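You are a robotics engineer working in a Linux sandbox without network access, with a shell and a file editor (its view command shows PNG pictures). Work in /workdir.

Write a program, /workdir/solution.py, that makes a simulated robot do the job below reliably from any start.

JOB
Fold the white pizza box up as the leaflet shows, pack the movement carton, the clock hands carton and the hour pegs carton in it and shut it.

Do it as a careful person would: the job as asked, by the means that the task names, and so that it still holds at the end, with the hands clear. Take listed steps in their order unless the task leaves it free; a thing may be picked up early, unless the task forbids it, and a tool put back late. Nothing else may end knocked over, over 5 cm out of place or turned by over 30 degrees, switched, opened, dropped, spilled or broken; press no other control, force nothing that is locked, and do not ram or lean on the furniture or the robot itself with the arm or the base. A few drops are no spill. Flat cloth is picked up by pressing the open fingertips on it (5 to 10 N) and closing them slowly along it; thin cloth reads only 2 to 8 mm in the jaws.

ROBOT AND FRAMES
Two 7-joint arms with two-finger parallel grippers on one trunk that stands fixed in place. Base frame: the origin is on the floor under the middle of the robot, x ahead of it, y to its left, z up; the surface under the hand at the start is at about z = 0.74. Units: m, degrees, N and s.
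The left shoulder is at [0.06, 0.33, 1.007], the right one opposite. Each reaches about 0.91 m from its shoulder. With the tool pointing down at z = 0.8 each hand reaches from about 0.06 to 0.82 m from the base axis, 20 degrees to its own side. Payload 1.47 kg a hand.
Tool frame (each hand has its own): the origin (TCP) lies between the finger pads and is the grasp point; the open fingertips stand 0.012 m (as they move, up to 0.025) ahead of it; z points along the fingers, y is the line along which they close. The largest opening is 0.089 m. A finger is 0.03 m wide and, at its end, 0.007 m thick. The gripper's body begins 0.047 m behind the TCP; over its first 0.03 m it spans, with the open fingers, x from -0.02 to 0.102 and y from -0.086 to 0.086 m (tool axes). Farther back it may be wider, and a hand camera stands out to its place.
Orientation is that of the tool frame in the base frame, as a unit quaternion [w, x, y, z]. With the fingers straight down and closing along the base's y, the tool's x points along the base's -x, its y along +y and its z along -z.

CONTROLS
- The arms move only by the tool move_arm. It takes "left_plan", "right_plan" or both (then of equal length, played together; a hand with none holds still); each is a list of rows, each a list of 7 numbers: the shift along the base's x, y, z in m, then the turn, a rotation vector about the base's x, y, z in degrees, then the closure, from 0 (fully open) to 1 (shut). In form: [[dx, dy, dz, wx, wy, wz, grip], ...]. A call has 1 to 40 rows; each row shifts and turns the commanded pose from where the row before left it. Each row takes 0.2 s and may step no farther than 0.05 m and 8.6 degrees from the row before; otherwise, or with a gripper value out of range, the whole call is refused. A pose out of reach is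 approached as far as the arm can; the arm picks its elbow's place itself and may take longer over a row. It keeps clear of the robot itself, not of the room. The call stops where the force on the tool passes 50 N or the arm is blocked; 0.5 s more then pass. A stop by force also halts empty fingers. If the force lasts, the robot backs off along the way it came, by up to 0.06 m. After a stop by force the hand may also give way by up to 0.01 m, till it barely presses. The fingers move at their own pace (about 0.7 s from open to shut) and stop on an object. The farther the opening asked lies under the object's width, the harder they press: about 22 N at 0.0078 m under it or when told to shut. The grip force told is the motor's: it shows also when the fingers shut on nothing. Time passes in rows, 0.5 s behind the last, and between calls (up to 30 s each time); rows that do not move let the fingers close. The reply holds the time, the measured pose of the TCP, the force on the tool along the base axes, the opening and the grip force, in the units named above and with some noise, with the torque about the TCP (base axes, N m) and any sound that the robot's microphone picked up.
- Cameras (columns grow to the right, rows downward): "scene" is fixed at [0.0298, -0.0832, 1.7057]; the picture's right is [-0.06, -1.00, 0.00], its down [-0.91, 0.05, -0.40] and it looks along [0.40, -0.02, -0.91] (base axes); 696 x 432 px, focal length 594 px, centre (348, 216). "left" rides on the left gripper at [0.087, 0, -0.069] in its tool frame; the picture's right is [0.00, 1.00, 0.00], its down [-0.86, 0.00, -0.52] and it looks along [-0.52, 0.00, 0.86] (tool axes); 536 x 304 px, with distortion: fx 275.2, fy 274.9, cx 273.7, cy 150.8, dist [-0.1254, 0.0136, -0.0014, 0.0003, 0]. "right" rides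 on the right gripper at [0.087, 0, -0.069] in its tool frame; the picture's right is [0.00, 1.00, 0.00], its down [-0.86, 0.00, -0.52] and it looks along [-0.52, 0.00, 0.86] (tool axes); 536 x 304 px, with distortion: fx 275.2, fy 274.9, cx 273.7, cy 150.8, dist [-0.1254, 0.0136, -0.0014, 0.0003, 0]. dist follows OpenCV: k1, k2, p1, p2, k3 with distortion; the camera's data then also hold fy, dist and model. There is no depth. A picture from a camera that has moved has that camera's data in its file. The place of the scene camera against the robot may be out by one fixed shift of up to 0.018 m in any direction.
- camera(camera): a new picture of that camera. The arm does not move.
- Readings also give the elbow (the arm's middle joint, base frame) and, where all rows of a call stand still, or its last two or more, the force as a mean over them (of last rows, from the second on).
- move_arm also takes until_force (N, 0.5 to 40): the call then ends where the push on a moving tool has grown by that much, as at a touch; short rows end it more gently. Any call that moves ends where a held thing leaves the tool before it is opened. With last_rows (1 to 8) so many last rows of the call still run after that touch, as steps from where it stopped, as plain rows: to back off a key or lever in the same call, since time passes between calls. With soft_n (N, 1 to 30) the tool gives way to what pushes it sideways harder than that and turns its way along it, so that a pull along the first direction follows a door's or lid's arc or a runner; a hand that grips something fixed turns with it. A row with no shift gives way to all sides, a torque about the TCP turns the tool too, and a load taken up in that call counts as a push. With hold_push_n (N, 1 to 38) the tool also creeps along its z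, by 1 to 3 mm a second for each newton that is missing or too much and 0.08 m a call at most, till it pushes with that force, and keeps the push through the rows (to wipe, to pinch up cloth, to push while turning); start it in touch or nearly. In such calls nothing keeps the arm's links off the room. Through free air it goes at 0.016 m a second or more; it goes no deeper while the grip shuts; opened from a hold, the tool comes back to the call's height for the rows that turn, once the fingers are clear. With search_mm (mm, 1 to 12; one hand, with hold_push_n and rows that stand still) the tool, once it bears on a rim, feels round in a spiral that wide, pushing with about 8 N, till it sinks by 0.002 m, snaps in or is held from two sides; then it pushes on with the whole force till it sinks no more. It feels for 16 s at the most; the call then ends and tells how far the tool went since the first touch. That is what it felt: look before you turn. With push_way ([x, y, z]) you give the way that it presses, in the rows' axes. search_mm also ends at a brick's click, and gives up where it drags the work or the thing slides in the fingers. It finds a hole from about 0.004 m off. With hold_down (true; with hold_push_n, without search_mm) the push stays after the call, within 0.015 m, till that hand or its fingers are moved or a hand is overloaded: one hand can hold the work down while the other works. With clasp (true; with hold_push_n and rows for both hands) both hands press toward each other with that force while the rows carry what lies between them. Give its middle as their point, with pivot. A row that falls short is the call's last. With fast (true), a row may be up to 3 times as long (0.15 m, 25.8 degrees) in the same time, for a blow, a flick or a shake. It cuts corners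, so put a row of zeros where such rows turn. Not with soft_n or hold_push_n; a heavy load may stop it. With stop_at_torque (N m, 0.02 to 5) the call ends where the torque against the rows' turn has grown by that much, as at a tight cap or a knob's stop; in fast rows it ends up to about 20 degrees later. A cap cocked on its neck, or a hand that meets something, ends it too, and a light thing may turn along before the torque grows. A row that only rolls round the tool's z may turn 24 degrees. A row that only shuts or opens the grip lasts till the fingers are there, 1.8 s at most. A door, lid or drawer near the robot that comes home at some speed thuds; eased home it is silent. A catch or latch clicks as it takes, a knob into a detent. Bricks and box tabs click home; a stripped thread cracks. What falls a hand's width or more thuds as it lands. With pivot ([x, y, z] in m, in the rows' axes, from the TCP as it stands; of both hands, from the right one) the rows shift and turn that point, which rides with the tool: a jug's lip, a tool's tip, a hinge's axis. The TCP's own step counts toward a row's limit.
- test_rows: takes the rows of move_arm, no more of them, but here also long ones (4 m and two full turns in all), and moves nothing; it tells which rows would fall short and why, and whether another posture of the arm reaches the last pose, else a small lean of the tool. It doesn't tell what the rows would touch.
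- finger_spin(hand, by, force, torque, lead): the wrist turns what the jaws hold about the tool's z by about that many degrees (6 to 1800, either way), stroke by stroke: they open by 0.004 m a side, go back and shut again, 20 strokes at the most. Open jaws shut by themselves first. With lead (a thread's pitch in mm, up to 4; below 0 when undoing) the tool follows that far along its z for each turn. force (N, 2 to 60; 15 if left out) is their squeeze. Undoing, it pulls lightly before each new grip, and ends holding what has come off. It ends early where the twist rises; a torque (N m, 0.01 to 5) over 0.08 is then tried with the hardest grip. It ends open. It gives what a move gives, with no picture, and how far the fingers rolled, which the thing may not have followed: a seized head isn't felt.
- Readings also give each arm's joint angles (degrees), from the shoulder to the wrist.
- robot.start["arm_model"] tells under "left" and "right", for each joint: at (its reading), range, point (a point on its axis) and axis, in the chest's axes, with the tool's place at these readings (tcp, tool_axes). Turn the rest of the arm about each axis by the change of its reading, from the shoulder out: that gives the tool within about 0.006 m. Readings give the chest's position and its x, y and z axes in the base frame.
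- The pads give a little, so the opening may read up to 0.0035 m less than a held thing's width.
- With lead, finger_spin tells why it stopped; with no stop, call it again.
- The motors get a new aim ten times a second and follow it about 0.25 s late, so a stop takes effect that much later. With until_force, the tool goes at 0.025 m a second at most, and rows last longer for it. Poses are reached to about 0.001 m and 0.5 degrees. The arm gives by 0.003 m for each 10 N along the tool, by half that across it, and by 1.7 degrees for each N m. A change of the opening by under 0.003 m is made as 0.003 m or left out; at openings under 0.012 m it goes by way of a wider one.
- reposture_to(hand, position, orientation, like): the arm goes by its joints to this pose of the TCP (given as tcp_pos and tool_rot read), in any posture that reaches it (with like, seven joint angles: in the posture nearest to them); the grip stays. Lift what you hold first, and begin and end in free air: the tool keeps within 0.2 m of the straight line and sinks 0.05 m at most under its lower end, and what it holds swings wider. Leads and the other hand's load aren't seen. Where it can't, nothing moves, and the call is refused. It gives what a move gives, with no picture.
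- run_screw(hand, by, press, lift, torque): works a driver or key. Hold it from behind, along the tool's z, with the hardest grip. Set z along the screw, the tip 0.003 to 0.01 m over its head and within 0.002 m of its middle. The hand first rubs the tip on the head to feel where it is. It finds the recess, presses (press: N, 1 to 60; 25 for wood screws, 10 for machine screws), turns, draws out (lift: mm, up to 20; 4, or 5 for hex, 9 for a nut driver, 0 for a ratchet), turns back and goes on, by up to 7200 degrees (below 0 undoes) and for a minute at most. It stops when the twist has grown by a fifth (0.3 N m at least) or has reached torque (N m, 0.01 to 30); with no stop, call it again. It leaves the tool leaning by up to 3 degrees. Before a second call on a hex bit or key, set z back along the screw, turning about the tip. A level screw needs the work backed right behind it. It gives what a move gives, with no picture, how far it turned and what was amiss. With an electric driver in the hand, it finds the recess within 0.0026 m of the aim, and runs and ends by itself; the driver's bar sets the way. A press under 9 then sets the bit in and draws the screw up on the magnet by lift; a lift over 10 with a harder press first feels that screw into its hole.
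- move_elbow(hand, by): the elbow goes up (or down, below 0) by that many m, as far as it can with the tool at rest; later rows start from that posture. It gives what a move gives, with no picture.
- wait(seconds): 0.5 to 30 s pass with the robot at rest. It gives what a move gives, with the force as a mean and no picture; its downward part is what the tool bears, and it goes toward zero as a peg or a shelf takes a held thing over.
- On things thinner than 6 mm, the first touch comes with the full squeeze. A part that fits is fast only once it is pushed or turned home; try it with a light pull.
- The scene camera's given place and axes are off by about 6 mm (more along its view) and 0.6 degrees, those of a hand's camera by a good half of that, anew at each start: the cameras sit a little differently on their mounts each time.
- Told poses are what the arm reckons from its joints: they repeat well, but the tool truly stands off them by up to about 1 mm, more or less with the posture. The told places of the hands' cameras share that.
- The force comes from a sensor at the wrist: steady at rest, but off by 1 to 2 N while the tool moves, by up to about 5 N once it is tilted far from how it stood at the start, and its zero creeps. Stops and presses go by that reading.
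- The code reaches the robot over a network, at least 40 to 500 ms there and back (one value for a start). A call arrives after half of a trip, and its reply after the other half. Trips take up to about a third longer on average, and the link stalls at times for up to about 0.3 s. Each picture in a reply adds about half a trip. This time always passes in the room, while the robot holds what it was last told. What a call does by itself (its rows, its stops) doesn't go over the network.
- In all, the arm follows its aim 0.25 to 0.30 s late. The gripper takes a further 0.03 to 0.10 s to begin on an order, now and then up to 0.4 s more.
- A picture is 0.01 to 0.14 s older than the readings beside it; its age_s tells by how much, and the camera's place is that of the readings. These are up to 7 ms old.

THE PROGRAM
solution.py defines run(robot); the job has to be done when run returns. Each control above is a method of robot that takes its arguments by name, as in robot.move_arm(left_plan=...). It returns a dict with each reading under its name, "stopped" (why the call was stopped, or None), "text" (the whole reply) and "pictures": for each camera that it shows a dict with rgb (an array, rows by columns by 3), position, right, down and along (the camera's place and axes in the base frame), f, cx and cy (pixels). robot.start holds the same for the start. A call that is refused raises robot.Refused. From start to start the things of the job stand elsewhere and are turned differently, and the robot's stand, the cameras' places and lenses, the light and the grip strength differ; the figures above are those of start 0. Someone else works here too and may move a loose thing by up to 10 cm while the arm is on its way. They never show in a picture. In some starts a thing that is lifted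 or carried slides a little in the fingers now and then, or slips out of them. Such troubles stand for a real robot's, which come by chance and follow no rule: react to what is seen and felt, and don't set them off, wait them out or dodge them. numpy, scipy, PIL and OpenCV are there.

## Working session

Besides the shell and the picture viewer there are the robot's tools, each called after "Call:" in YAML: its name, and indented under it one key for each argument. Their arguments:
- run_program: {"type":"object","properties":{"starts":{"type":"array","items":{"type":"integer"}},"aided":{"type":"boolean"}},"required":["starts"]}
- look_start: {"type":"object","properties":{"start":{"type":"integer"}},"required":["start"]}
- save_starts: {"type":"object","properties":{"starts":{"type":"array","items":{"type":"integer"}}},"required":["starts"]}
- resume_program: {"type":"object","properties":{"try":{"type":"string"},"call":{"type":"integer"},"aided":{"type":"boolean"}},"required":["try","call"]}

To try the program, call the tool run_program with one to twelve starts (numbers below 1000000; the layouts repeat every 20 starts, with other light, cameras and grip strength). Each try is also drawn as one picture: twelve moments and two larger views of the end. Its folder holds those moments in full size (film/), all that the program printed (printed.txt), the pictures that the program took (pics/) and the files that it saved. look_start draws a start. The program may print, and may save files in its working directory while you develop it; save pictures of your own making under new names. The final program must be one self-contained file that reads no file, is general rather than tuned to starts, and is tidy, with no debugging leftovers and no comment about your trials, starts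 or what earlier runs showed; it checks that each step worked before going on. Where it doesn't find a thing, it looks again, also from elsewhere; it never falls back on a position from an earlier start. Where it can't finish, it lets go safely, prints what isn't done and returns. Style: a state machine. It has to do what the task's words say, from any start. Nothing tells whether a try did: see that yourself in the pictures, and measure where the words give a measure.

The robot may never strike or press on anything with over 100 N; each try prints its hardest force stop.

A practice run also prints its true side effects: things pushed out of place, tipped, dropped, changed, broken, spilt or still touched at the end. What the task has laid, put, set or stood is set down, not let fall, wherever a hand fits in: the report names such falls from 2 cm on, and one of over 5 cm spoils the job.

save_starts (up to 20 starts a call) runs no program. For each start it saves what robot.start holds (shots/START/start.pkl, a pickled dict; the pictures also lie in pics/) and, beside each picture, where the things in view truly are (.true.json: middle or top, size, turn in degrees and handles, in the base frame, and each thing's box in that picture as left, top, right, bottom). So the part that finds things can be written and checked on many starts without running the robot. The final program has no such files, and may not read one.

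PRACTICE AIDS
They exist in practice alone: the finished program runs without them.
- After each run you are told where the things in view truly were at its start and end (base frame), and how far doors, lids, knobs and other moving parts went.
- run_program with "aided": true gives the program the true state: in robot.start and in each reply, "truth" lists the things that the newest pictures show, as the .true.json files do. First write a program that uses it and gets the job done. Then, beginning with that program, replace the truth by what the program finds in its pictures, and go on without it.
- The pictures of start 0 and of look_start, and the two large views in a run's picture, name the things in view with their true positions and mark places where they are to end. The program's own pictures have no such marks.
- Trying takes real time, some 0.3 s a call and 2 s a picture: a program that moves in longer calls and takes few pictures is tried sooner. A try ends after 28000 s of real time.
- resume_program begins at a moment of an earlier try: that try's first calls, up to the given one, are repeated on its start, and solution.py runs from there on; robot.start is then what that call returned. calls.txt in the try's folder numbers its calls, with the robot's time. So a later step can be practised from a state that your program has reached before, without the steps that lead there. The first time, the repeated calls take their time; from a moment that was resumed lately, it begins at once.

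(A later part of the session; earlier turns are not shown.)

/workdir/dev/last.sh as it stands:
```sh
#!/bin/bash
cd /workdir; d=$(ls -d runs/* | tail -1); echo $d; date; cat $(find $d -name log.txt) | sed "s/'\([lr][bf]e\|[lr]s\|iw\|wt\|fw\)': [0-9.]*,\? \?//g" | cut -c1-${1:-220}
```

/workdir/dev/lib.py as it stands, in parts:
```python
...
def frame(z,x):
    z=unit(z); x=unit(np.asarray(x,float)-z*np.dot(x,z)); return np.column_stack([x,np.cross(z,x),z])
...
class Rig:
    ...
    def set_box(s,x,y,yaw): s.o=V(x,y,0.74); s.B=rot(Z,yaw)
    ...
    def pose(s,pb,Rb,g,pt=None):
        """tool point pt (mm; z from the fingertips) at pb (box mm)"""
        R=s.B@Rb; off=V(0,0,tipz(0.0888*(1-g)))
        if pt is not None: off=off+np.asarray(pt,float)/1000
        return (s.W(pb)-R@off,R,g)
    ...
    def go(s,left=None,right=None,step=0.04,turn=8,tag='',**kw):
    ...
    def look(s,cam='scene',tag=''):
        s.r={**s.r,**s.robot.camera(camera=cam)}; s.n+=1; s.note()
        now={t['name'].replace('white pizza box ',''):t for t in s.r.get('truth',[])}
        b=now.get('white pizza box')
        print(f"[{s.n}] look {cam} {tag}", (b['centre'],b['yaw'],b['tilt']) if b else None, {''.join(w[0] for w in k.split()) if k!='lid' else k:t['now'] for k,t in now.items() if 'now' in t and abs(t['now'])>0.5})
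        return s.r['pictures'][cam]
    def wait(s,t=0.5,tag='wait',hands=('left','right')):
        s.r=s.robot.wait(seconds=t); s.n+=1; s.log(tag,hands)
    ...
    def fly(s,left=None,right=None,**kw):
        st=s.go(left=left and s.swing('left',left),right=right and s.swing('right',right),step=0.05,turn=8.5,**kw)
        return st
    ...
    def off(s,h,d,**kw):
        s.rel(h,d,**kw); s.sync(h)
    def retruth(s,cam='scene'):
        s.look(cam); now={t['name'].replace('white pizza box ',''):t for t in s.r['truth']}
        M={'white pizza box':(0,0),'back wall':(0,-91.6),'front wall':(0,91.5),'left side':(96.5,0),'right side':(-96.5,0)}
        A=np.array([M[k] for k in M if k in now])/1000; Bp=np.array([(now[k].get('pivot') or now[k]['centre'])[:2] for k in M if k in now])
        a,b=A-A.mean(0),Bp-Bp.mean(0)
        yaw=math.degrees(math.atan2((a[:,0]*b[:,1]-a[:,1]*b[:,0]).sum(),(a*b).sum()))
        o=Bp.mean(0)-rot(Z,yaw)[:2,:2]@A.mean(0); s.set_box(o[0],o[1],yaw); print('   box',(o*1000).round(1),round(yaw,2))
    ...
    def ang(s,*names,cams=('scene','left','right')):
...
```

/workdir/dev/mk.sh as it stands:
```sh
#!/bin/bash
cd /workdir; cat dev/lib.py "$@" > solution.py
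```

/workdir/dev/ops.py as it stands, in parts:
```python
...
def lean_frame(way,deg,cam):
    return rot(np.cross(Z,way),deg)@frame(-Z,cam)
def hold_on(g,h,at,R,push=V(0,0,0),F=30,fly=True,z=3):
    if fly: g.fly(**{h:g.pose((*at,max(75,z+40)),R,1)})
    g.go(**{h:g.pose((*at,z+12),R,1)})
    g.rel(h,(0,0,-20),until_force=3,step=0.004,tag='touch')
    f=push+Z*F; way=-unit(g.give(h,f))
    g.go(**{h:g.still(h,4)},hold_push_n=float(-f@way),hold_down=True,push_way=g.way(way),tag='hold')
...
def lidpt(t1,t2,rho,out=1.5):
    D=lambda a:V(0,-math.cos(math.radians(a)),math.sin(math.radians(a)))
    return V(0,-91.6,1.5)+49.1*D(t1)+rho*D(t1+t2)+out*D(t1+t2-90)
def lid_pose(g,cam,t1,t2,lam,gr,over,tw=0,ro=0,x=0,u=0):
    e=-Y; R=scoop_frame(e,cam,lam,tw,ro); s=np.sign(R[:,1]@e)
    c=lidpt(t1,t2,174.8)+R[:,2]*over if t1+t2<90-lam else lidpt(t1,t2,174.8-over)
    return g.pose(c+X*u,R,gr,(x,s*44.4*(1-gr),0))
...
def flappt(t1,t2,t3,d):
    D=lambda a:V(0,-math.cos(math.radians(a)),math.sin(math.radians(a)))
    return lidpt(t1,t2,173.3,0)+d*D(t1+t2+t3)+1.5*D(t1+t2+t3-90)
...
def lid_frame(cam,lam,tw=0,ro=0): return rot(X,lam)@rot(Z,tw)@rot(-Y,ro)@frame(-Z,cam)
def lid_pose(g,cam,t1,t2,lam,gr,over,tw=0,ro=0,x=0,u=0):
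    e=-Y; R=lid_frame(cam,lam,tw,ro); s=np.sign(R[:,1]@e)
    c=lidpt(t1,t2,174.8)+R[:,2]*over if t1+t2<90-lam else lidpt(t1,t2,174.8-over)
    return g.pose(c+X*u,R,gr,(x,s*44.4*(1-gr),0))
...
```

```bash
cd /workdir; ls v | head -80; ls runs/054_start0 runs/055_start0 runs/055_start0/pics runs/055_start0/film; dev/last.sh
```

```text
a.png
b.png
c.png
runs/054_start0:
calls.txt
film
film.png
joints.txt
log.txt
pics
printed.txt
solution.py

runs/055_start0:
calls.txt
film
film.png
joints.txt
log.txt
pics
printed.txt
solution.py

runs/055_start0/film:
00_385s.png
01_405s.png
02_427s.png
03_450s.png
04_461s.png
05_471s.png
06_474s.png
07_475s.png
08_477s.png
09_479s.png
10_480s.png
11_482s.png

runs/055_start0/pics:
389_right.json
389_right.png
391_right.json
391_right.png
393_scene.json
393_scene.png
394_left.json
394_left.png
395_right.json
395_right.png
400_scene.json
400_scene.png
401_left.json
401_left.png
402_right.json
402_right.png
403_scene.json
403_scene.png
405_scene.json
405_scene.png
406_left.json
406_left.png
407_right.json
407_right.png
409_scene.json
409_scene.png
410_left.json
410_left.png
411_right.json
411_right.png
413_scene.json
413_scene.png
414_left.json
414_left.png
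415_right.json
415_right.png
417_scene.json
417_scene.png
418_left.json
418_left.png
419_right.json
419_right.png
421_scene.json
421_scene.png
422_left.json
422_left.png
423_right.json
423_right.png
runs/055_start0
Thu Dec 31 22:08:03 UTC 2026
[1] 447.8  | r tip[   2.6 -309.2   78.9] err[-0.2 -0.3 -0.2] rot0.3 F[-0.3  0.3 -0.4] w66.4
[2] 450.4  | r tip[   3.6 -293.1   21.4] err[ 0.7 -0.1  0.4] rot0.2 F[ 0.2 -0.1 -0.8] w66.4
[3] 451.9 touch table | r tip[   3.3 -293.2   16.1] err[-0.2 -0.1  9.7] rot0.1 F[0.1 0.4 0. ] w66.4 STOP touch
[4] 453.9 press | r tip[   3.6 -278.1   16.5] err[ 0.3 15.1  0.4] rot0.1 F[-0.3  0.4 -0.5] w66.4
[5] 455.8 roll | r tip[   2.9 -264.6   22.1] err[-0.2 11.6 -0.4] rot0.2 F[ 0.3 -0.2 -0.7] w66.9
   angles {'lf': 39.8, 'lid': 0.7, 'llw': 94.2, 'rlw': 95.1, }
[7] 457.2 twist | r tip[  -2.  -256.9   22.8] err[-0.2  5.8 -0.2] rot0.4 F[ 0.8 -0.1 -0.7] w66.9
   angles {'lf': 52.0, 'rlw': 95.1, 'llw': 94.2, }
[9] 460.5 up | r tip[   0.8 -223.1  119.7] err[15.9 24.5  1.4] rot0.1 F[ 0.  -1.5 -0.5] w66.9
   angles {'lf': 54.1, 'lid': 6.0, 'rlw': 95.1, 'llw': 94.2, }
[13] 465.5 lid up | r tip[  0.2  34.8 174.2] err[0.2 1.2 1.3] rot0.3 F[-0.5 -0.5  3. ] w68.0
[14] 466.5  | l tip[ -7.4 118.5  62.1] err[ -5.4   3.2 -14.1] rot0.7 F[-0.3  0.5 -1.5] w0.0
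[15] 468.8  | l tip[ -0.8 419.4 248.8] err[-0.8 -0.4 -1.2] rot0.5 F[-0.4  0.5 -0.6] w0.0
[16] 470.8 lid down | r tip[ -0.1  70.1 132.1] err[-0.1  0.9  1.7] rot0.2 F[-0.5  1.2  3.7] w70.3
   angles {'lf': 70.0, 'lid': 119.7, 'llw': 103.5, 'rlw': 103.8, }
[20] look scene  ([0.377, 0.024, 0.741], 180.0, 0) {'lf': 70.0, 'lid': 119.7, 'llw': 103.5, 'rlw': 103.8, }
   box [376.6  24.4] -0.27
[21] 473.4 span | r tip[ -0.3  62.6 123.7] err[-0.3  0.   0.6] rot0.1 F[ 0.2  0.4 -0.1] w50.4
   angles {'rlw': 95.1}
[25] 475.2 bend | r tip[  0.7  58.2 117.6] err[ 0.8 -0.9  0.3] rot0.2 F[ 1.1 -0.1  0.6] w45.9
   angles {'rlw': 95.1, 'lid': 58.2, 'llw': 94.2}
[29] 477.0 bend | r tip[ -0.5  53.5 113.4] err[-0.6  0.1 -0.1] rot0.5 F[0.7 0.  0.5] w35.3
   angles {'rlw': 95.1}
[33] 478.8 down | r tip[ 0.  65.1 76.7] err[0.1 0.8 0.2] rot0.2 F[-0.   0.1  0.9] w35.3
   angles {'lid': 58.2}
[37] 480.4 down | r tip[ 0.4 65.  66.1] err[ 0.5 -0.6  0.5] rot0.3 F[ 0.9 -0.3  3. ] w34.7
   angles {'lid': 57.9}
[41] 481.5 let go | r tip[-0.7 74.9 78.7] err[-0.3  0.6  0.6] rot0.2 F[ 0.9 -0.1  0.3] w52.9
[42] 482.4  | r tip[-1.  75.1 84. ] err[ -0.3   0.2 -44.7] rot0.1 F[ 0.5 -0.2  0.6] w52.9
      !! right hand out of reach, approached as far as the arm can=row 1 (row 1: the arm would meet the other arm; short by 0.02 m and 0.0 degrees)
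STOPPED right hand out of reach, approached as far as the arm can row 1 (row 1: the arm would meet the other arm; short by 0.02 m and 0.0 degrees)
```

View /workdir/start0/pics/000_scene.png

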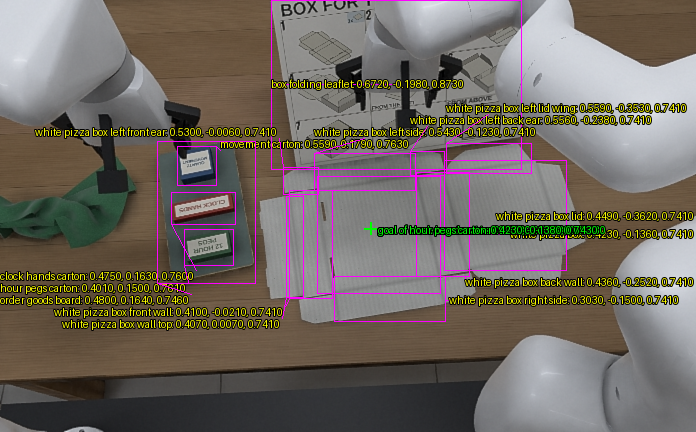

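```bash
cd /workdir; cat >> dev/ops.py <<'EOF'
def pad_pose(g,cam,c,lam,w,side=-1):
    """tip edge of the pad on the given v side at c"""
    R=lid_frame(cam,lam); s=np.sign(R[:,1]@Y)*side
    return g.pose(c,R,1-w/88.8,(0,s*w/2,0))
def split(phi):
    t2=min(0.43*phi,15) if phi<105 else phi-90
    return phi-t2,t2
def lid_hook(g,h,cam,top=62):
    w=60
    def P(phi,d=22,th=58,out=0):
        return pad_pose(g,cam,flappt(*split(phi),th,d)-Y*out,float(np.interp(phi,(0,35),(32,5))),w)
    p=P(0,out=18); g.fly(**{h:(p[0]+Z*0.07,p[1],p[2])}); g.go(**{h:p},step=0.02)
    g.go(**{h:P(0)},step=0.006,tag='under')
    g.go(**{h:[P(f) for f in np.linspace(0,top,16)[1:]]},tag='hook'); g.ang('lid','back wall')
    g.go(**{h:[P(f) for f in np.linspace(top,14,8)[1:]]},tag='back'); g.ang('lid','back wall')
def lid_push(g,h,cam,end,w=66):
    def P(phi):
        return lid_pose(g,cam,*split(phi),float(np.interp(phi,(25,60),(27,15))),1-w/88.8,float(np.interp(phi,(14,90,130),(10,15,26))))
    g.go(**{h:[P(f) for f in np.linspace(14,end,22)]},tag='push'); g.wait(3,hands=('left','right')); g.ang('lid','back wall')
    g.go(**{h:[P(f) for f in np.linspace(end,55,10)[1:]]},tag='back'); g.off(h,(0,-40,50))
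EOF
cat > dev/e1.py <<'EOF'
def main(robot):
    g=Rig(robot); g.set_box(0.3762,-0.0622,-1.22)
    hold_on(g,'left',(-22,55),lean_frame(Y,18,Y),F=14)
    lid_hook(g,'right',X); lid_push(g,'right',X,125)
    g.fly(right=g.pose((0,-380,200),frame(-Z,-Y),0))
    g.off('left',(0,20,70)); g.ang('lid','back wall','lid flap'); g.retruth()
EOF
dev/mk.sh dev/ops.py dev/e1.py; sed -n '315,324p' runs/054_start0/calls.txt | cut -c1-150
```

```text
315 436.1 s camera
316 439.1 s move_arm
317 440.5 s move_arm
318 440.6 s camera
319 442.4 s move_arm
320 443.3 s move_arm
321 444.9 s move_arm
322 446.4 s move_arm
323 447.9 s move_arm
324 449.3 s move_arm
```

Call:
resume_program:
  try: "054_start0"
  call: 319
  aided: true

```text
start 0: the program ran to its end; ended at 477 s after 20 calls; force stops 0; side effects: none; picture: runs/056_start0/film.png
truly, at the start (base frame, m): white pizza box middle [0.423, -0.136, 0.741], turned -174.0 degrees; movement carton middle [0.559, 0.179, 0.763], turned 100.0 degrees; white pizza box inside top [0.423, -0.138, 0.743], turned -174.0 degrees; clock hands carton middle [0.475, 0.163, 0.76], turned 100.0 degrees; hour pegs carton middle [0.401, 0.15, 0.761], turned 100.0 degrees; box folding leaflet middle [0.672, -0.198, 0.873], turned -84.0 degrees; white pizza box left side middle [0.543, -0.123, 0.741], turned to 0.0 degrees (shut 90.0, open 0.0); white pizza box left back ear middle [0.556, -0.238, 0.741], turned to 0.0 degrees (shut 90.0, open 0.0); white pizza box back wall middle [0.436, -0.252, 0.741], turned to -0.0 degrees (shut 90.0, open 0.0); white pizza box left front ear middle [0.53, -0.006, 0.741], turned to -0.0 degrees (shut 90.0, open 0.0); order goods board middle [0.48, 0.164, 0.746], turned 100.0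 degrees; white pizza box front wall middle [0.41, -0.021, 0.741], turned to -0.0 degrees (shut 90.0, open 0.0); white pizza box left lid wing middle [0.559, -0.353, 0.741], turned to 0.0 degrees (shut 90.0, open 0.0); white pizza box wall top middle [0.407, 0.007, 0.741], turned to -0.0 degrees (shut 90.0, open 0.0); white pizza box lid middle [0.449, -0.362, 0.741], turned to 0.0 degrees (shut 90.0, open 0.0); white pizza box right side middle [0.303, -0.15, 0.741], turned to 0.0 degrees (shut 90.0, open 0.0)
truly, at the end (base frame, m): white pizza box middle [0.377, -0.06, 0.741], turned 179.0 degrees; movement carton middle [0.559, 0.179, 0.763], turned 100.0 degrees; white pizza box inside top [0.377, -0.061, 0.743], turned 179.0 degrees; white pizza box wall top middle [0.378, 0.029, 0.79], turned to 91.0 degrees (shut 90.0, open 0.0); white pizza box inner wall middle [0.378, 0.025, 0.766], turned to 88.2 degrees (shut 90.0, open 0.0); white pizza box front wall middle [0.378, 0.032, 0.766], turned to 89.4 degrees (shut 90.0, open 0.0); white pizza box right side middle [0.28, -0.058, 0.766], turned to 89.7 degrees (shut 90.0, open 0.0); white pizza box lid flap middle [0.371, -0.327, 0.883], turned to 58.6 degrees (shut 90.0, open 0.0); white pizza box left side middle [0.473, -0.061, 0.766], turned to 89.7 degrees (shut 90.0, open 0.0); white pizza box right back ear middle [0.306, -0.147, 0.766], turned to 89.2 degrees (shut 90.0, open 0.0); white pizza box left back ear middle [0.444, -0.15, 0.766], turned to 88.7 degrees (shut 90.0, open 0.0); order goods board middle [0.48, 0.164, 0.746], turned 100.0 degrees; white pizza box back wall middle [0.374, -0.175, 0.746], turned to 9.3 degrees (shut 90.0, open 0.0); white pizza box lid middle [0.372, -0.265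, 0.806], turned to 31.6 degrees (shut 90.0, open 0.0); white pizza box left lid wing middle [0.463, -0.257, 0.823], turned to 94.2 degrees (shut 90.0, open 0.0); white pizza box right lid wing middle [0.282, -0.253, 0.823], turned to 95.0 degrees (shut 90.0, open 0.0)
truly, parts that move: white pizza box left side turns from 90 (shut) to 0 (open) degrees: 0 at the start, 0 to 89.7 on the way, 89.7 at the end; white pizza box left back ear turns from 90 (shut) to 0 (open) degrees: 0 at the start, 0 to 88.8 on the way, 88.7 at the end; white pizza box back wall turns from 90 (shut) to 0 (open) degrees: -0 at the start, -0.1 to 45.1 on the way, 9.3 at the end; white pizza box left front ear turns from 90 (shut) to 0 (open) degrees: -0 at the start, -0 to -0 on the way, -0 at the end; white pizza box front wall turns from 90 (shut) to 0 (open) degrees: -0 at the start, -0 to 89.5 on the way, 89.4 at the end; white pizza box left lid wing turns from 90 (shut) to 0 (open) degrees: 0 at the start, 0 to 161.6 on the way, 94.2 at the end; white pizza box wall top turns from 90 (shut) to 0 (open) degrees: -0 at the start, -0 to 92.6 on the way, 91 at the end; white pizza box lid turns from 90 (shut) to 0 (open) degrees: 0 at the start, -0.7 to 77.8 on the way, 31.6 at the end
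```

```bash
cd /workdir; dev/last.sh
```

```text
runs/056_start0
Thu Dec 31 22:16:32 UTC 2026
[1] 445.6  | l tip[-21.2  54.9  73.6] err[ 0.9  0.  -1.5] rot0.3 F[-0.3  0.1 -0.8] w0.0
[2] 446.6  | l tip[-22.5  55.3  15.2] err[-0.4  0.4  0.1] rot0.3 F[-0.   0.1 -0.6] w0.0
[3] 448.0 touch | l tip[-22.4  55.3   7.7] err[ 0.1  0.  12.5] rot0.1 F[-0.1  0.5  0.5] w0.0 STOP touch
[4] 449.4 hold | l tip[-22.4  55.3   7.3] err[-0.2 -0.  -0.4] rot0.5 F[-2.3  1.3 16.4] w0.0
[5] 451.1  | r tip[  -0.2 -320.2  106.2] err[-0.1 -0.7  0.9] rot0.1 F[-0.3  0.2 -0.8] w60.5
[6] 452.5  | r tip[  -0.4 -319.4   34.5] err[-0.4  0.1 -0.8] rot0.2 F[-0.1  0.5 -0.4] w60.5
[7] 453.9 under | r tip[  -0.2 -301.6   36. ] err[-0.1  0.   0.6] rot0.2 F[-0.1 -0.2 -0.8] w60.8
[8] 457.6 hook | r tip[  -0.2 -166.6  213. ] err[-0.3  0.2  0. ] rot0.4 F[ 0.3 -0.8  0.3] w60.8
   angles {'lf': 66.2, 'lid': 14.4, 'rlw': 95.1, 'llw': 94.2, 'bw': 45.1, }
[10] 460.6 back | r tip[  -0.  -288.7   81.1] err[ 0.   0.  -0.6] rot0.2 F[-0.3 -0.5 -0.5] w60.8
   angles {'lf': 62.8, 'lid': -0.7, 'rlw': 95.1, 'llw': 94.2, 'bw': 12.3}
[12] 465.7 push | r tip[ -0.6  25.5 183.6] err[-0.5  0.4  0.6] rot0.2 F[-0.1 -0.   1.1] w66.1
[13] 469.3 wait | l tip[-22.2  55.6   7.2] err[ 1.9 -1.   7.3] rot0.3 F[-2.4  3.6 16.6] w0.0 | r tip[ -0.4  25.1 183.5] err[ 0.1 -0.4 -0.1] rot0.2 F[-0.   0.2  0.8] w66.1
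   angles {'lf': 82.5, 'lid': 77.8, 'rlw': 95.1, 'llw': 94.2, 'bw': 36.1, }
[15] 471.8 back | r tip[  -0.3 -195.6  172.5] err[-0.3 -0.3 -0.2] rot0.4 F[-0.3 -0.1 -0.4] w65.5
[16] 472.9  | r tip[  -0.  -235.   223.6] err[0.2 0.6 1.1] rot0.1 F[-0.3  0.5 -0.3] w65.5
[17] 475.9  | r tip[   0.7 -380.5  199.5] err[ 0.7 -0.6 -0.5] rot0.4 F[-0.   0.5  0.2] w88.8
[18] 477.2  | l tip[-24.2  77.   70.9] err[-0.1  0.5  1. ] rot0.3 F[-0.3  0.6 -0.8] w0.0
   angles {'lf': 58.6, 'bw': 9.3, 'lid': 31.6, 'llw': 94.2, 'rlw': 95.0}
[20] look scene  ([0.377, -0.06, 0.741], 179.0, 0) {'lf': 58.6, 'bw': 9.3, 'lid': 31.6, 'llw': 94.2, 'rlw': 95.0}
   box [376.6 -59.6] -0.91
```

```bash
cd /workdir; for f in runs/*/solution.py; do n=$(awk '/^def main/{f=1} f' $f | grep -o "wait([0-9.]*" | sort -u | tr '\n' ' '); echo -n "$(basename $(dirname $f) | cut -c1-3):$n "; done; echo; grep -h "angles" runs/05[0-4]*/log.txt | sed "s/'\([lr][bf]e\|[lr]s\|iw\|wt\|fw\)': [0-9.]*,\? \?//g" | tail -50
```

```text
002: 003: 004: 005: 006: 007: 008: 009: 010: 011: 012: 013: 014: 015: 016: 017: 018: 019: 020: 021:wait(5  022:wait(5  023:wait(5  024:wait(10  025:wait(4  026: 027: 028: 029: 030: 031: 032:wait(3  033:wait(3  034: 035:wait(2  036:wait(3  037: 038:wait(5  039: 040:wait(4  041: 042: 043:wait(2  044: 045:wait(1.5  046:wait(2  047: 048: 049: 050: 051: 052: 053:wait(4  054:wait(20 wait(4  055:wait(20 wait(4  056: 
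   angles {}
   angles {}
   angles {}
   angles {}
   angles {}
   angles {}
   angles {'rlw': 26.1, }
   angles {'rlw': 50.2, }
   angles {'rlw': 162.6, }
   angles {'rlw': 95.1, }
   angles {'lf': 32.0, 'rlw': 95.1, }
   angles {'lf': 53.0, 'rlw': 95.1, }
   angles {'lf': 164.6, 'rlw': 95.1, }
   angles {'lf': 96.1, 'rlw': 95.1, }
   angles {'llw': 28.4, 'rlw': 95.1, 'lf': 96.0, }
   angles {'rlw': 95.1, 'llw': 52.3, 'lf': 96.0, }
   angles {'llw': 171.7, 'rlw': 95.1, 'lf': 96.0, }
   angles {'llw': 100.4, 'rlw': 95.1, 'lf': 96.0, }
   angles {'lf': 96.0, 'lid': 1.2, 'llw': 100.4, 'rlw': 95.1, }
   angles {'lf': 96.0, 'lid': 13.9, 'llw': 100.4, 'rlw': 95.1, 'bw': 18.4}
   angles {'lf': 96.0, 'lid': 15.6, 'llw': 100.4, 'rlw': 95.1, 'bw': 42.2}
   angles {'lf': 96.0, 'lid': 14.2, 'llw': 100.4, 'rlw': 95.1, 'bw': 70.0}
   angles {'lf': 96.0, 'lid': 17.7, 'llw': 100.3, 'rlw': 95.1, 'bw': 90.5}
   angles {'lf': 96.0, 'lid': 39.5, 'llw': 100.3, 'rlw': 95.1, 'bw': 90.5}
   angles {'lf': 96.0, 'lid': 53.6, 'llw': 100.3, 'rlw': 95.0, 'bw': 90.5, }
   angles {'lf': 96.0, 'lid': 67.4, 'llw': 100.3, 'rlw': 95.0, 'bw': 90.5, }
   angles {'lf': 96.0, 'lid': 75.0, 'llw': 100.3, 'rlw': 95.0, 'bw': 90.5, }
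   angles {'lf': 96.1, 'lid': 81.9, 'llw': 100.3, 'rlw': 95.0, 'bw': 90.5, }
   angles {'lf': 96.0, 'lid': 90.3, 'llw': 100.3, 'rlw': 95.0, 'bw': 90.5, }
   angles {'lf': 96.0, 'lid': 90.3, 'llw': 100.3, 'rlw': 95.0, 'bw': 90.5, }
   angles {'lf': 96.0, 'lid': 82.6, 'llw': 100.3, 'rlw': 95.0, 'bw': 87.1, }
   angles {'lf': 96.0, 'lid': 52.7, 'llw': 100.3, 'rlw': 95.0, }
   angles {'llw': 28.5, 'rlw': 95.1, 'lf': 52.9, }
   angles {'rlw': 95.1, 'llw': 50.2, 'lf': 52.9, }
   angles {'llw': 161.6, 'rlw': 95.1, 'lf': 52.8, }
   angles {'llw': 94.2, 'rlw': 95.1, 'lf': 52.8, }
   angles {'lf': 18.9, 'rlw': 95.1, 'llw': 94.2, }
   angles {'rlw': 95.1, 'llw': 94.2, 'lf': 19.4, }
   angles {'llw': 94.2, 'rlw': 95.1}
   angles {}
   angles {}
   angles {}
```

```bash
cd /workdir; for r in 022 024 025; do echo == $r; (cat runs/${r}_start0/log.txt 2>/dev/null || cat runs/${r}_start0/printed.txt) | grep -i -A1 "wait\|angles\|look" | cut -c1-170 | tail -22; done
```

```text
== 022
[1] look scene  ([0.377, -0.159, 0.741], -173.0, 0) {}
   box [ 377.  -158.6] 6.88
--
   angles {}
[16] 38.1  | l tip[-48.9  14.6  73.2] err[-0.3 -0.2 -1.1] rot0.4 F[-0.2 -0.4 -0.2] w26.9
   angles {}
[18] 39.4  | l tip[-102.8   15.     6.4] err[0.1 0.  2. ] rot0.3 F[0.2 1.1 3.2] w26.9
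== 024
   angles {'rs': 73.4}
=== hold 20 rest 73.4
--
   angles {'rs': 125.0}
[16] 81.2  | l tip[-75.9  15.5  73.8] err[ 0.1  0.1 -0.5] rot0.4 F[0.2 0.1 0.1] w26.9
   angles {'rs': 73.5}
=== hold 0 rest 73.5
--
   angles {'rs': 124.0}
[21] 86.1  | l tip[-76.2  15.7  74.6] err[-0.   0.1  0.3] rot0.2 F[ 0.1  0.3 -0.2] w26.9
   angles {'rs': 73.5}
=== hold 0 rest 73.5
--
[25] 100.5 wait | l tip[-61.6  14.3  36. ] err[-0.4 -1.1  1.7] rot0.3 F[-2.1 -0.7  2.9] w27.2
[26] 111.0 wait | l tip[-61.6  14.3  36. ] err[-0.4 -1.1  1.7] rot0.3 F[-2.1 -0.6  2.7] w27.7
[27] 121.6 wait | l tip[-61.6  14.3  36. ] err[-0.4 -1.1  1.7] rot0.3 F[-2.1 -0.5  2.7] w27.2
   angles {'rs': 124.2}
[29] 122.8  | l tip[-75.7  15.6  74.5] err[0.4 0.1 0.2] rot0.2 F[ 0.   0.  -0.1] w26.9
   angles {'rs': 73.5}
=== hold 30 rest 73.5
[31] 133.5 wait | l tip[-75.9  15.2  74.6] err[-0.2 -0.4  0.1] rot0.0 F[0.1 0.1 0. ] w26.9 | r tip[20.5 -0.6  3.6] err[ 0.1 -0.2  0. ] rot0.0 F[ 1.7  0.6 29.7] w0.0
   angles {'rs': 73.5}
== 025
[1] look scene  ([0.377, -0.159, 0.741], -173.0, 0) {'rs': 123.3}
   box [ 377.  -158.6] 6.88
--
[3] 44.3 wait | l tip[-55.8  14.6  31.2] err[-1.4 -0.9  3.4] rot0.4 F[-2.4 -0.3  5.5] w27.2
   angles {'rs': 136.0, 'rfe': -3.0, 'rbe': -3.0}
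[5] 45.5  | l tip[-69.2  16.9  72.3] err[ 0.1  1.3 -0.5] rot0.6 F[-0.2 -0.2 -0.1] w26.9
   angles {'rs': 78.2, 'rfe': -1.1, 'rbe': -1.2}
[7] 46.5  | r tip[11.5 -0.1 30.6] err[ -8.8   0.5 -13. ] rot0.7 F[ 0.3  0.4 -1.1] w0.0
--
[15] look scene  ([0.362, -0.16, 0.742], -175.0, 0) {'rs': 78.1, 'rfe': -1.1}
   box [ 362. -160.] 5.2
```

```bash
cd /workdir; cat >> dev/ops.py <<'EOF'
def split(phi):
    t2=min(0.43*phi,14) if phi<104 else phi-90
    return phi-t2,t2
def lid_hook(g,h,cam,top=100):
    w=60
    def P(phi,d=22,th=58,out=0):
        return pad_pose(g,cam,flappt(*split(phi),th,d)-Y*out,float(np.interp(phi,(0,35),(32,5))),w)
    p=P(0,out=18); g.fly(**{h:(p[0]+Z*0.07,p[1],p[2])}); g.go(**{h:p},step=0.02)
    g.go(**{h:P(0)},step=0.006,tag='under')
    g.go(**{h:[P(f) for f in np.linspace(0,top,22)[1:]]},tag='hook'); g.wait(3,hands=[h]); g.ang('lid','back wall')
    g.go(**{h:[P(f) for f in np.linspace(top,14,12)[1:]]},tag='back'); g.ang('lid','back wall')
EOF
cat > dev/e1.py <<'EOF'
def main(robot):
    g=Rig(robot); g.set_box(0.3762,-0.0622,-1.22)
    hold_on(g,'left',(-22,55),lean_frame(Y,18,Y),F=14)
    lid_hook(g,'right',X); lid_push(g,'right',X,128)
    g.fly(right=g.pose((0,-380,200),frame(-Z,-Y),0))
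    g.off('left',(0,20,70)); g.ang('lid','back wall','lid flap'); g.retruth()
EOF
dev/mk.sh dev/ops.py dev/e1.py
```

```text
(no output)
```

Call:
resume_program:
  try: "054_start0"
  call: 319
  aided: true

```text
start 0: the program ran to its end; ended at 483 s after 21 calls; force stops 0; side effects: none; picture: runs/057_start0/film.png
truly, at the start (base frame, m): white pizza box middle [0.423, -0.136, 0.741], turned -174.0 degrees; movement carton middle [0.559, 0.179, 0.763], turned 100.0 degrees; white pizza box inside top [0.423, -0.138, 0.743], turned -174.0 degrees; clock hands carton middle [0.475, 0.163, 0.76], turned 100.0 degrees; hour pegs carton middle [0.401, 0.15, 0.761], turned 100.0 degrees; box folding leaflet middle [0.672, -0.198, 0.873], turned -84.0 degrees; white pizza box left side middle [0.543, -0.123, 0.741], turned to 0.0 degrees (shut 90.0, open 0.0); white pizza box left back ear middle [0.556, -0.238, 0.741], turned to 0.0 degrees (shut 90.0, open 0.0); white pizza box back wall middle [0.436, -0.252, 0.741], turned to -0.0 degrees (shut 90.0, open 0.0); white pizza box left front ear middle [0.53, -0.006, 0.741], turned to -0.0 degrees (shut 90.0, open 0.0); order goods board middle [0.48, 0.164, 0.746], turned 100.0 degrees; white pizza box front wall middle [0.41, -0.021, 0.741], turned to -0.0 degrees (shut 90.0, open 0.0); white pizza box left lid wing middle [0.559, -0.353, 0.741], turned to 0.0 degrees (shut 90.0, open 0.0); white pizza box wall top middle [0.407, 0.007, 0.741], turned to -0.0 degrees (shut 90.0, open 0.0); white pizza box lid middle [0.449, -0.362, 0.741], turned to 0.0 degrees (shut 90.0, open 0.0); white pizza box right side middle [0.303, -0.15, 0.741], turned to 0.0 degrees (shut 90.0,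 open 0.0)
truly, at the end (base frame, m): white pizza box middle [0.376, -0.06, 0.741], turned 179.0 degrees; movement carton middle [0.559, 0.179, 0.763], turned 100.0 degrees; white pizza box inside top [0.376, -0.062, 0.743], turned 179.0 degrees; white pizza box wall top middle [0.378, 0.028, 0.79], turned to 90.9 degrees (shut 90.0, open 0.0); white pizza box inner wall middle [0.378, 0.025, 0.766], turned to 88.2 degrees (shut 90.0, open 0.0); white pizza box front wall middle [0.378, 0.032, 0.766], turned to 89.4 degrees (shut 90.0, open 0.0); white pizza box right side middle [0.28, -0.058, 0.766], turned to 89.7 degrees (shut 90.0, open 0.0); white pizza box left side middle [0.473, -0.062, 0.766], turned to 89.7 degrees (shut 90.0, open 0.0); white pizza box lid flap middle [0.372, -0.272, 0.94], turned to 53.1 degrees (shut 90.0, open 0.0); white pizza box right back ear middle [0.305, -0.147, 0.766], turned to 89.3 degrees (shut 90.0, open 0.0); white pizza box left back ear middle [0.444, -0.15, 0.766], turned to 88.7 degrees (shut 90.0, open 0.0); white pizza box back wall middle [0.374, -0.17, 0.758], turned to 41.9 degrees (shut 90.0, open 0.0); order goods board middle [0.48, 0.164, 0.746], turned 100.0 degrees; white pizza box lid middle [0.373, -0.234, 0.848], turned to 16.2 degrees (shut 90.0, open 0.0); white pizza box right lid wing middle [0.283, -0.218, 0.861], turned to 95.1 degrees (shut 90.0, open 0.0); white pizza box left lid wing middle [0.464, -0.221, 0.861], turned to 94.2 degrees (shut 90.0, open 0.0)
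truly, parts that move: white pizza box left side turns from 90 (shut) to 0 (open) degrees: 0 at the start, 0 to 89.7 on the way, 89.7 at the end; white pizza box left back ear turns from 90 (shut) to 0 (open) degrees: 0 at the start, 0 to 90 on the way, 88.7 at the end; white pizza box back wall turns from 90 (shut) to 0 (open) degrees: -0 at the start, -0 to 90.5 on the way, 41.9 at the end; white pizza box left front ear turns from 90 (shut) to 0 (open) degrees: -0 at the start, -0 to -0 on the way, -0 at the end; white pizza box front wall turns from 90 (shut) to 0 (open) degrees: -0 at the start, -0 to 89.4 on the way, 89.4 at the end; white pizza box left lid wing turns from 90 (shut) to 0 (open) degrees: 0 at the start, 0 to 94.2 on the way, 94.2 at the end; white pizza box wall top turns from 90 (shut) to 0 (open) degrees: -0 at the start, -0 to 91 on the way, 90.9 at the end; white pizza box lid turns from 90 (shut) to 0 (open) degrees: 0 at the start, -1.3 to 37.3 on the way, 16.2 at the end
```

```bash
cd /workdir; dev/last.sh | tail -16
```

```text
[7] 453.9 under | r tip[  -0.2 -301.6   36. ] err[-0.1  0.   0.6] rot0.2 F[-0.1 -0.2 -0.8] w60.8
[8] 458.8 hook | r tip[ -0.2 -14.4 233.6] err[-0.3  0.8  0.1] rot0.2 F[-0.3 -0.   0.7] w60.8
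[9] 462.4 wait | r tip[  0.1 -15.3 234. ] err[ 0.3 -0.9  0.4] rot0.2 F[-0.4 -0.   1.1] w60.8
   angles {'lf': 69.2, 'lid': 12.1, 'rlw': 95.1, 'llw': 94.2, 'bw': 84.5, }
[11] 465.7 back | r tip[   0.1 -290.5   81.1] err[-0.1 -1.9 -0.6] rot0.4 F[-0.4  0.8 -0.3] w60.5
   angles {'lf': 53.1, 'lid': -1.3, 'rlw': 95.1, 'llw': 94.2, 'bw': 28.7}
[13] 470.9 push | r tip[  0.2  32.4 178.4] err[0.2 1.3 0.6] rot0.1 F[ 0.2 -1.   0. ] w66.1
[14] 474.4 wait | l tip[-22.2  55.2   7.3] err[ 1.9 -1.3  7.3] rot0.0 F[-2.3  1.4 15.8] w0.0 | r tip[  0.   32.1 178.5] err[-0.2 -0.3  0.2] rot0.1 F[ 0.6 -0.5  0.3] w65.5
   angles {'lf': 53.1, 'lid': 37.2, 'rlw': 95.1, 'llw': 94.2, 'bw': 90.5, }
[16] 477.8 back | r tip[  -0.1 -194.7  173.6] err[-0.  -0.   0.3] rot0.4 F[-0.   0.3 -0.3] w65.5
[17] 478.8  | r tip[  -0.7 -234.6  223.6] err[-0.7  0.2  0. ] rot0.2 F[-0.4 -0.  -0.5] w65.5
[18] 481.9  | r tip[   0.2 -379.1  200.1] err[0.3 0.9 0.1] rot0.3 F[-0.   0.1  0.3] w88.8
[19] 483.2  | l tip[-24.7  76.6  70.6] err[-0.5  0.1  0.6] rot0.3 F[ 0.1  0.3 -0.7] w0.0
   angles {'lf': 53.1, 'bw': 41.9, 'lid': 16.2, 'rlw': 95.1, 'llw': 94.2}
[21] look scene  ([0.376, -0.06, 0.741], 179.0, 0) {'lf': 53.1, 'bw': 41.9, 'lid': 16.2, 'rlw': 95.1, 'llw': 94.2}
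   box [376.2 -60. ] -1.21
```

```bash
cd /workdir; cat >> dev/ops.py <<'EOF'
def span2(g,cam,t2,b,w=80,t1=90):
    rho=np.linspace(60,170,221); A=np.array([lidpt(t1,t2,r) for r in rho])
    a=A[np.argmin(abs(np.linalg.norm(A-b,axis=1)-w))]
    d=b-a; lam=math.degrees(math.atan2(d[2],d[1]))
    return g.pose((a+b)/2,lid_frame(cam,lam),1-w/88.8)
EOF
cat > dev/e1.py <<'EOF'
def main(robot):
    g=Rig(robot); g.set_box(0.3762,-0.0600,-1.21); h='left'; cam=X; N=('lid','back wall','lid flap'); w=80
    g.fly(right=g.pose((0,-480,200),frame(-Z,-Y),0.1))
    def P(phi):
        t1=float(np.interp(phi,(58,127),(42,90)))
        return lid_pose(g,cam,t1,phi-t1,12,1-w/88.8,float(np.interp(phi,(58,90,130,152),(10,16,36,60))))
    p=P(52); g.fly(left=g.pose((0,0,320),frame(-Z,cam),0.1)); g.fly(left=(p[0]+Z*0.1+g.B@Y*0.0,p[1],p[2])); g.go(left=p)
    g.go(left=[P(f) for f in np.linspace(52,152,26)[1:]],tag='pull'); g.ang(*N); g.retruth()
    R=lean_frame(-Y,12,-Y); S=lambda v,z: g.pose((0,v,z),R,0.1,(-15,0,0))
    g.fly(right=S(-150,40)); g.go(right=S(-110,8)); g.go(right=S(-94,7),step=0.005,tag='stop')
    T=lambda t2,t3,d=24: span2(g,cam,t2,flappt(90,t2,t3,d))
    g.go(left=T(62,53),step=0.008,tag='span'); g.ang(*N)
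    g.go(left=[T(a,b) for a,b in np.linspace((62,53),(72,85),7)[1:]],tag='bend'); g.ang(*N)
    g.go(left=[T(a,b) for a,b in np.linspace((72,85),(75,105),5)[1:]],tag='bend'); g.ang(*N)
    g.go(left=[T(a,b) for a,b in np.linspace((75,105),(80,101),5)[1:]],tag='down'); g.ang(*N); g.look('left')
    g.off(h,(0,14,2),step=0.004,tag='let go'); g.off(h,(0,0,50),step=0.01); g.ang(*N)
    R=frame(-Z,cam); g.go(left=g.pose((0,55,120),R,1)); g.go(left=g.pose((0,55,85),R,1))
    for z in (70,62,56,52): g.go(left=g.pose((0,60,z),R,1),step=0.004,tag='press')
    g.ang(*N); g.wait(3,hands=[h]); g.off(h,(0,0,100),step=0.02); g.off('right',(0,-40,60)); g.ang(*N)
    g.wait(20,hands=[h]); g.ang(*N); g.look('left')
EOF
dev/mk.sh dev/ops.py dev/e1.py
```

```text
(no output)
```

Call:
resume_program:
  try: "057_start0"
  call: 340
  aided: true

```text
start 0: the program ran to its end; ended at 490 s after 3 calls; force stops 0; side effects: none; picture: runs/058_start0/film.png
truly, at the start (base frame, m): white pizza box middle [0.423, -0.136, 0.741], turned -174.0 degrees; movement carton middle [0.559, 0.179, 0.763], turned 100.0 degrees; white pizza box inside top [0.423, -0.138, 0.743], turned -174.0 degrees; clock hands carton middle [0.475, 0.163, 0.76], turned 100.0 degrees; hour pegs carton middle [0.401, 0.15, 0.761], turned 100.0 degrees; box folding leaflet middle [0.672, -0.198, 0.873], turned -84.0 degrees; white pizza box left side middle [0.543, -0.123, 0.741], turned to 0.0 degrees (shut 90.0, open 0.0); white pizza box left back ear middle [0.556, -0.238, 0.741], turned to 0.0 degrees (shut 90.0, open 0.0); white pizza box back wall middle [0.436, -0.252, 0.741], turned to -0.0 degrees (shut 90.0, open 0.0); white pizza box left front ear middle [0.53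, -0.006, 0.741], turned to -0.0 degrees (shut 90.0, open 0.0); order goods board middle [0.48, 0.164, 0.746], turned 100.0 degrees; white pizza box front wall middle [0.41, -0.021, 0.741], turned to -0.0 degrees (shut 90.0, open 0.0); white pizza box left lid wing middle [0.559, -0.353, 0.741], turned to 0.0 degrees (shut 90.0, open 0.0); white pizza box wall top middle [0.407, 0.007, 0.741], turned to -0.0 degrees (shut 90.0, open 0.0); white pizza box lid middle [0.449, -0.362, 0.741], turned to 0.0 degrees (shut 90.0, open 0.0); white pizza box right side middle [0.303, -0.15, 0.741], turned to 0.0 degrees (shut 90.0, open 0.0)
truly, at the end (base frame, m): white pizza box middle [0.376, -0.06, 0.741], turned 179.0 degrees; movement carton middle [0.559, 0.179, 0.763], turned 100.0 degrees; clock hands carton middle [0.475, 0.163, 0.76], turned 100.0 degrees; white pizza box lid flap middle [0.372, -0.272, 0.94], turned to 53.1 degrees (shut 90.0, open 0.0); white pizza box lid middle [0.373, -0.234, 0.848], turned to 16.2 degrees (shut 90.0, open 0.0); white pizza box right lid wing middle [0.283, -0.218, 0.861], turned to 95.1 degrees (shut 90.0, open 0.0); white pizza box left lid wing middle [0.464, -0.221, 0.861], turned to 94.2 degrees (shut 90.0, open 0.0); white pizza box back wall middle [0.374, -0.17, 0.758], turned to 41.9 degrees (shut 90.0, open 0.0); white pizza box right back ear middle [0.305, -0.147, 0.766], turned to 89.3 degrees (shut 90.0, open 0.0); white pizza box left back ear middle [0.444, -0.15, 0.766], turned to 88.7 degrees (shut 90.0, open 0.0); white pizza box right side middle [0.28, -0.058, 0.766], turned to 89.7 degrees (shut 90.0, open 0.0); white pizza box left side middle [0.473, -0.062, 0.766], turned to 89.7 degrees (shut 90.0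, open 0.0); box folding leaflet middle [0.672, -0.198, 0.873], turned -84.0 degrees
truly, parts that move: white pizza box left side turns from 90 (shut) to 0 (open) degrees: 0 at the start, 0 to 89.7 on the way, 89.7 at the end; white pizza box left back ear turns from 90 (shut) to 0 (open) degrees: 0 at the start, 0 to 90 on the way, 88.7 at the end; white pizza box back wall turns from 90 (shut) to 0 (open) degrees: -0 at the start, -0 to 90.5 on the way, 41.9 at the end; white pizza box left front ear turns from 90 (shut) to 0 (open) degrees: -0 at the start, -0 to -0 on the way, -0 at the end; white pizza box front wall turns from 90 (shut) to 0 (open) degrees: -0 at the start, -0 to 89.4 on the way, 89.4 at the end; white pizza box left lid wing turns from 90 (shut) to 0 (open) degrees: 0 at the start, 0 to 94.2 on the way, 94.2 at the end; white pizza box wall top turns from 90 (shut) to 0 (open) degrees: -0 at the start, -0 to 91 on the way, 90.9 at the end; white pizza box lid turns from 90 (shut) to 0 (open) degrees: 0 at the start, -1.3 to 37.3 on the way, 16.2 at the end
```

```bash
cd /workdir; dev/last.sh | tail -n +5
```

```text
   swing left q [ 64.8  63.7  -4.7   9.6  -1.6 115.5  60.2] 0.039 twist 0
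[3] 489.7  | l tip[  -0.2 -148.3  281.1] err[-0.2 48.2 11.4] rot3.1 F[-0.7  0.5 -0.1] w80.4
      !! left hand out of reach, approached as far as the arm can=row 4 (row 4: the arm is stretched; short by 0.009 m and 1.0 degrees)
STOPPED left hand out of reach, approached as far as the arm can row 4 (row 4: the arm is stretched; short by 0.009 m and 1.0 degrees)
```

```bash
cd /workdir; python3 - <<'EOF'
s=open('dev/e1.py').read()
s=s.replace("phi-t1,12,1-w/88.8","phi-t1,float(np.interp(phi,(58,110),(-22,12))),1-w/88.8")
s=s.replace("p=P(52); g.fly(left=g.pose((0,0,320),frame(-Z,cam),0.1)); g.fly(left=(p[0]+Z*0.1+g.B@Y*0.0,p[1],p[2])); g.go(left=p)",
"p=P(56); g.fly(left=g.pose((0,0,260),frame(-Z,cam),0.1)); g.fly(left=(p[0]-p[1][:,2]*0.065,p[1],p[2])); g.go(left=p)")
s=s.replace("np.linspace(52,152,26)","np.linspace(56,152,26)")
s=s.replace("return lid_pose(g,cam,t1,phi-t1,float(np.interp(phi,(58,110),(-22,12))),1-w/88.8,float(np.interp(phi,(58,90,130,152),(10,16,36,60))))",
"lam=float(np.interp(phi,(58,110),(-22,12))); over=float(np.interp(phi,(58,90,130,152),(8,16,36,60)))\n        return lid_pose(g,cam,t1,phi-t1,lam,1-w/88.8,over)")
open('dev/e1.py','w').write(s)
EOF
dev/mk.sh dev/ops.py dev/e1.py
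```

```text
(no output)
```

Call:
resume_program:
  try: "057_start0"
  call: 340
  aided: true

```text
start 0: the program ran to its end; ended at 548 s after 37 calls; force stops 0; side effects: set box flap is still touched; picture: runs/059_start0/film.png
truly, at the start (base frame, m): white pizza box middle [0.423, -0.136, 0.741], turned -174.0 degrees; movement carton middle [0.559, 0.179, 0.763], turned 100.0 degrees; white pizza box inside top [0.423, -0.138, 0.743], turned -174.0 degrees; clock hands carton middle [0.475, 0.163, 0.76], turned 100.0 degrees; hour pegs carton middle [0.401, 0.15, 0.761], turned 100.0 degrees; box folding leaflet middle [0.672, -0.198, 0.873], turned -84.0 degrees; white pizza box left side middle [0.543, -0.123, 0.741], turned to 0.0 degrees (shut 90.0, open 0.0); white pizza box left back ear middle [0.556, -0.238, 0.741], turned to 0.0 degrees (shut 90.0, open 0.0); white pizza box back wall middle [0.436, -0.252, 0.741], turned to -0.0 degrees (shut 90.0, open 0.0); white pizza box left front ear middle [0.53, -0.006, 0.741], turned to -0.0 degrees (shut 90.0, open 0.0); order goods board middle [0.48, 0.164, 0.746], turned 100.0 degrees; white pizza box front wall middle [0.41, -0.021, 0.741], turned to -0.0 degrees (shut 90.0, open 0.0); white pizza box left lid wing middle [0.559, -0.353, 0.741], turned to 0.0 degrees (shut 90.0, open 0.0); white pizza box wall top middle [0.407, 0.007, 0.741], turned to -0.0 degrees (shut 90.0, open 0.0); white pizza box lid middle [0.449, -0.362, 0.741], turned to 0.0 degrees (shut 90.0, open 0.0); white pizza box right side middle [0.303, -0.15, 0.741], turned to 0.0 degrees (shut 90.0, open 0.0)
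truly, at the end (base frame, m): white pizza box middle [0.379, -0.019, 0.749], turned 178.0 degrees; clock hands carton middle [0.475, 0.165, 0.76], turned 100.0 degrees; hour pegs carton middle [0.401, 0.152, 0.761], turned 100.0 degrees; white pizza box lid flap middle [0.381, 0.038, 0.912], turned to -58.5 degrees (shut 90.0, open 0.0); white pizza box back wall middle [0.376, -0.111, 0.781], turned to 82.5 degrees (shut 90.0, open 0.0); white pizza box lid middle [0.378, -0.037, 0.849], turned to 62.9 degrees (shut 90.0, open 0.0); white pizza box left back ear middle [0.445, -0.107, 0.781], turned to 89.2 degrees (shut 90.0, open 0.0); white pizza box wall top middle [0.382, 0.073, 0.791], turned to 90.9 degrees (shut 90.0, open 0.0); white pizza box right lid wing middle [0.288, -0.022, 0.834], turned to 93.3 degrees (shut 90.0, open 0.0); white pizza box left lid wing middle [0.47, -0.028, 0.834], turned to 91.7 degrees (shut 90.0, open 0.0); white pizza box inner wall middle [0.382, 0.068, 0.767], turned to 88.2 degrees (shut 90.0, open 0.0); white pizza box front wall middle [0.382, 0.075, 0.766], turned to 89.4 degrees (shut 90.0, open 0.0); white pizza box left front ear middle [0.449, 0.069, 0.766], turned to 89.6 degrees (shut 90.0, open 0.0); white pizza box right side middle [0.283, -0.014, 0.774], turned to 91.1 degrees (shut 90.0, open 0.0); white pizza box left side middle [0.475, -0.02, 0.774], turned to 90.2 degrees (shut 90.0, open 0.0); order goods board middle [0.48, 0.165, 0.746], turned 100.0 degrees
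truly, parts that move: white pizza box left side turns from 90 (shut) to 0 (open) degrees: 0 at the start, 0 to 90.2 on the way, 90.2 at the end; white pizza box left back ear turns from 90 (shut) to 0 (open) degrees: 0 at the start, 0 to 90 on the way, 89.2 at the end; white pizza box back wall turns from 90 (shut) to 0 (open) degrees: -0 at the start, -0 to 90.5 on the way, 82.5 at the end; white pizza box left front ear turns from 90 (shut) to 0 (open) degrees: -0 at the start, -0 to 89.6 on the way, 89.6 at the end; white pizza box front wall turns from 90 (shut) to 0 (open) degrees: -0 at the start, -0 to 89.6 on the way, 89.4 at the end; white pizza box left lid wing turns from 90 (shut) to 0 (open) degrees: 0 at the start, 0 to 94.2 on the way, 91.7 at the end; white pizza box wall top turns from 90 (shut) to 0 (open) degrees: -0 at the start, -0 to 90.9 on the way, 90.9 at the end; white pizza box lid turns from 90 (shut) to 0 (open) degrees: 0 at the start, 0 to 92.9 on the way, 62.9 at the end
```

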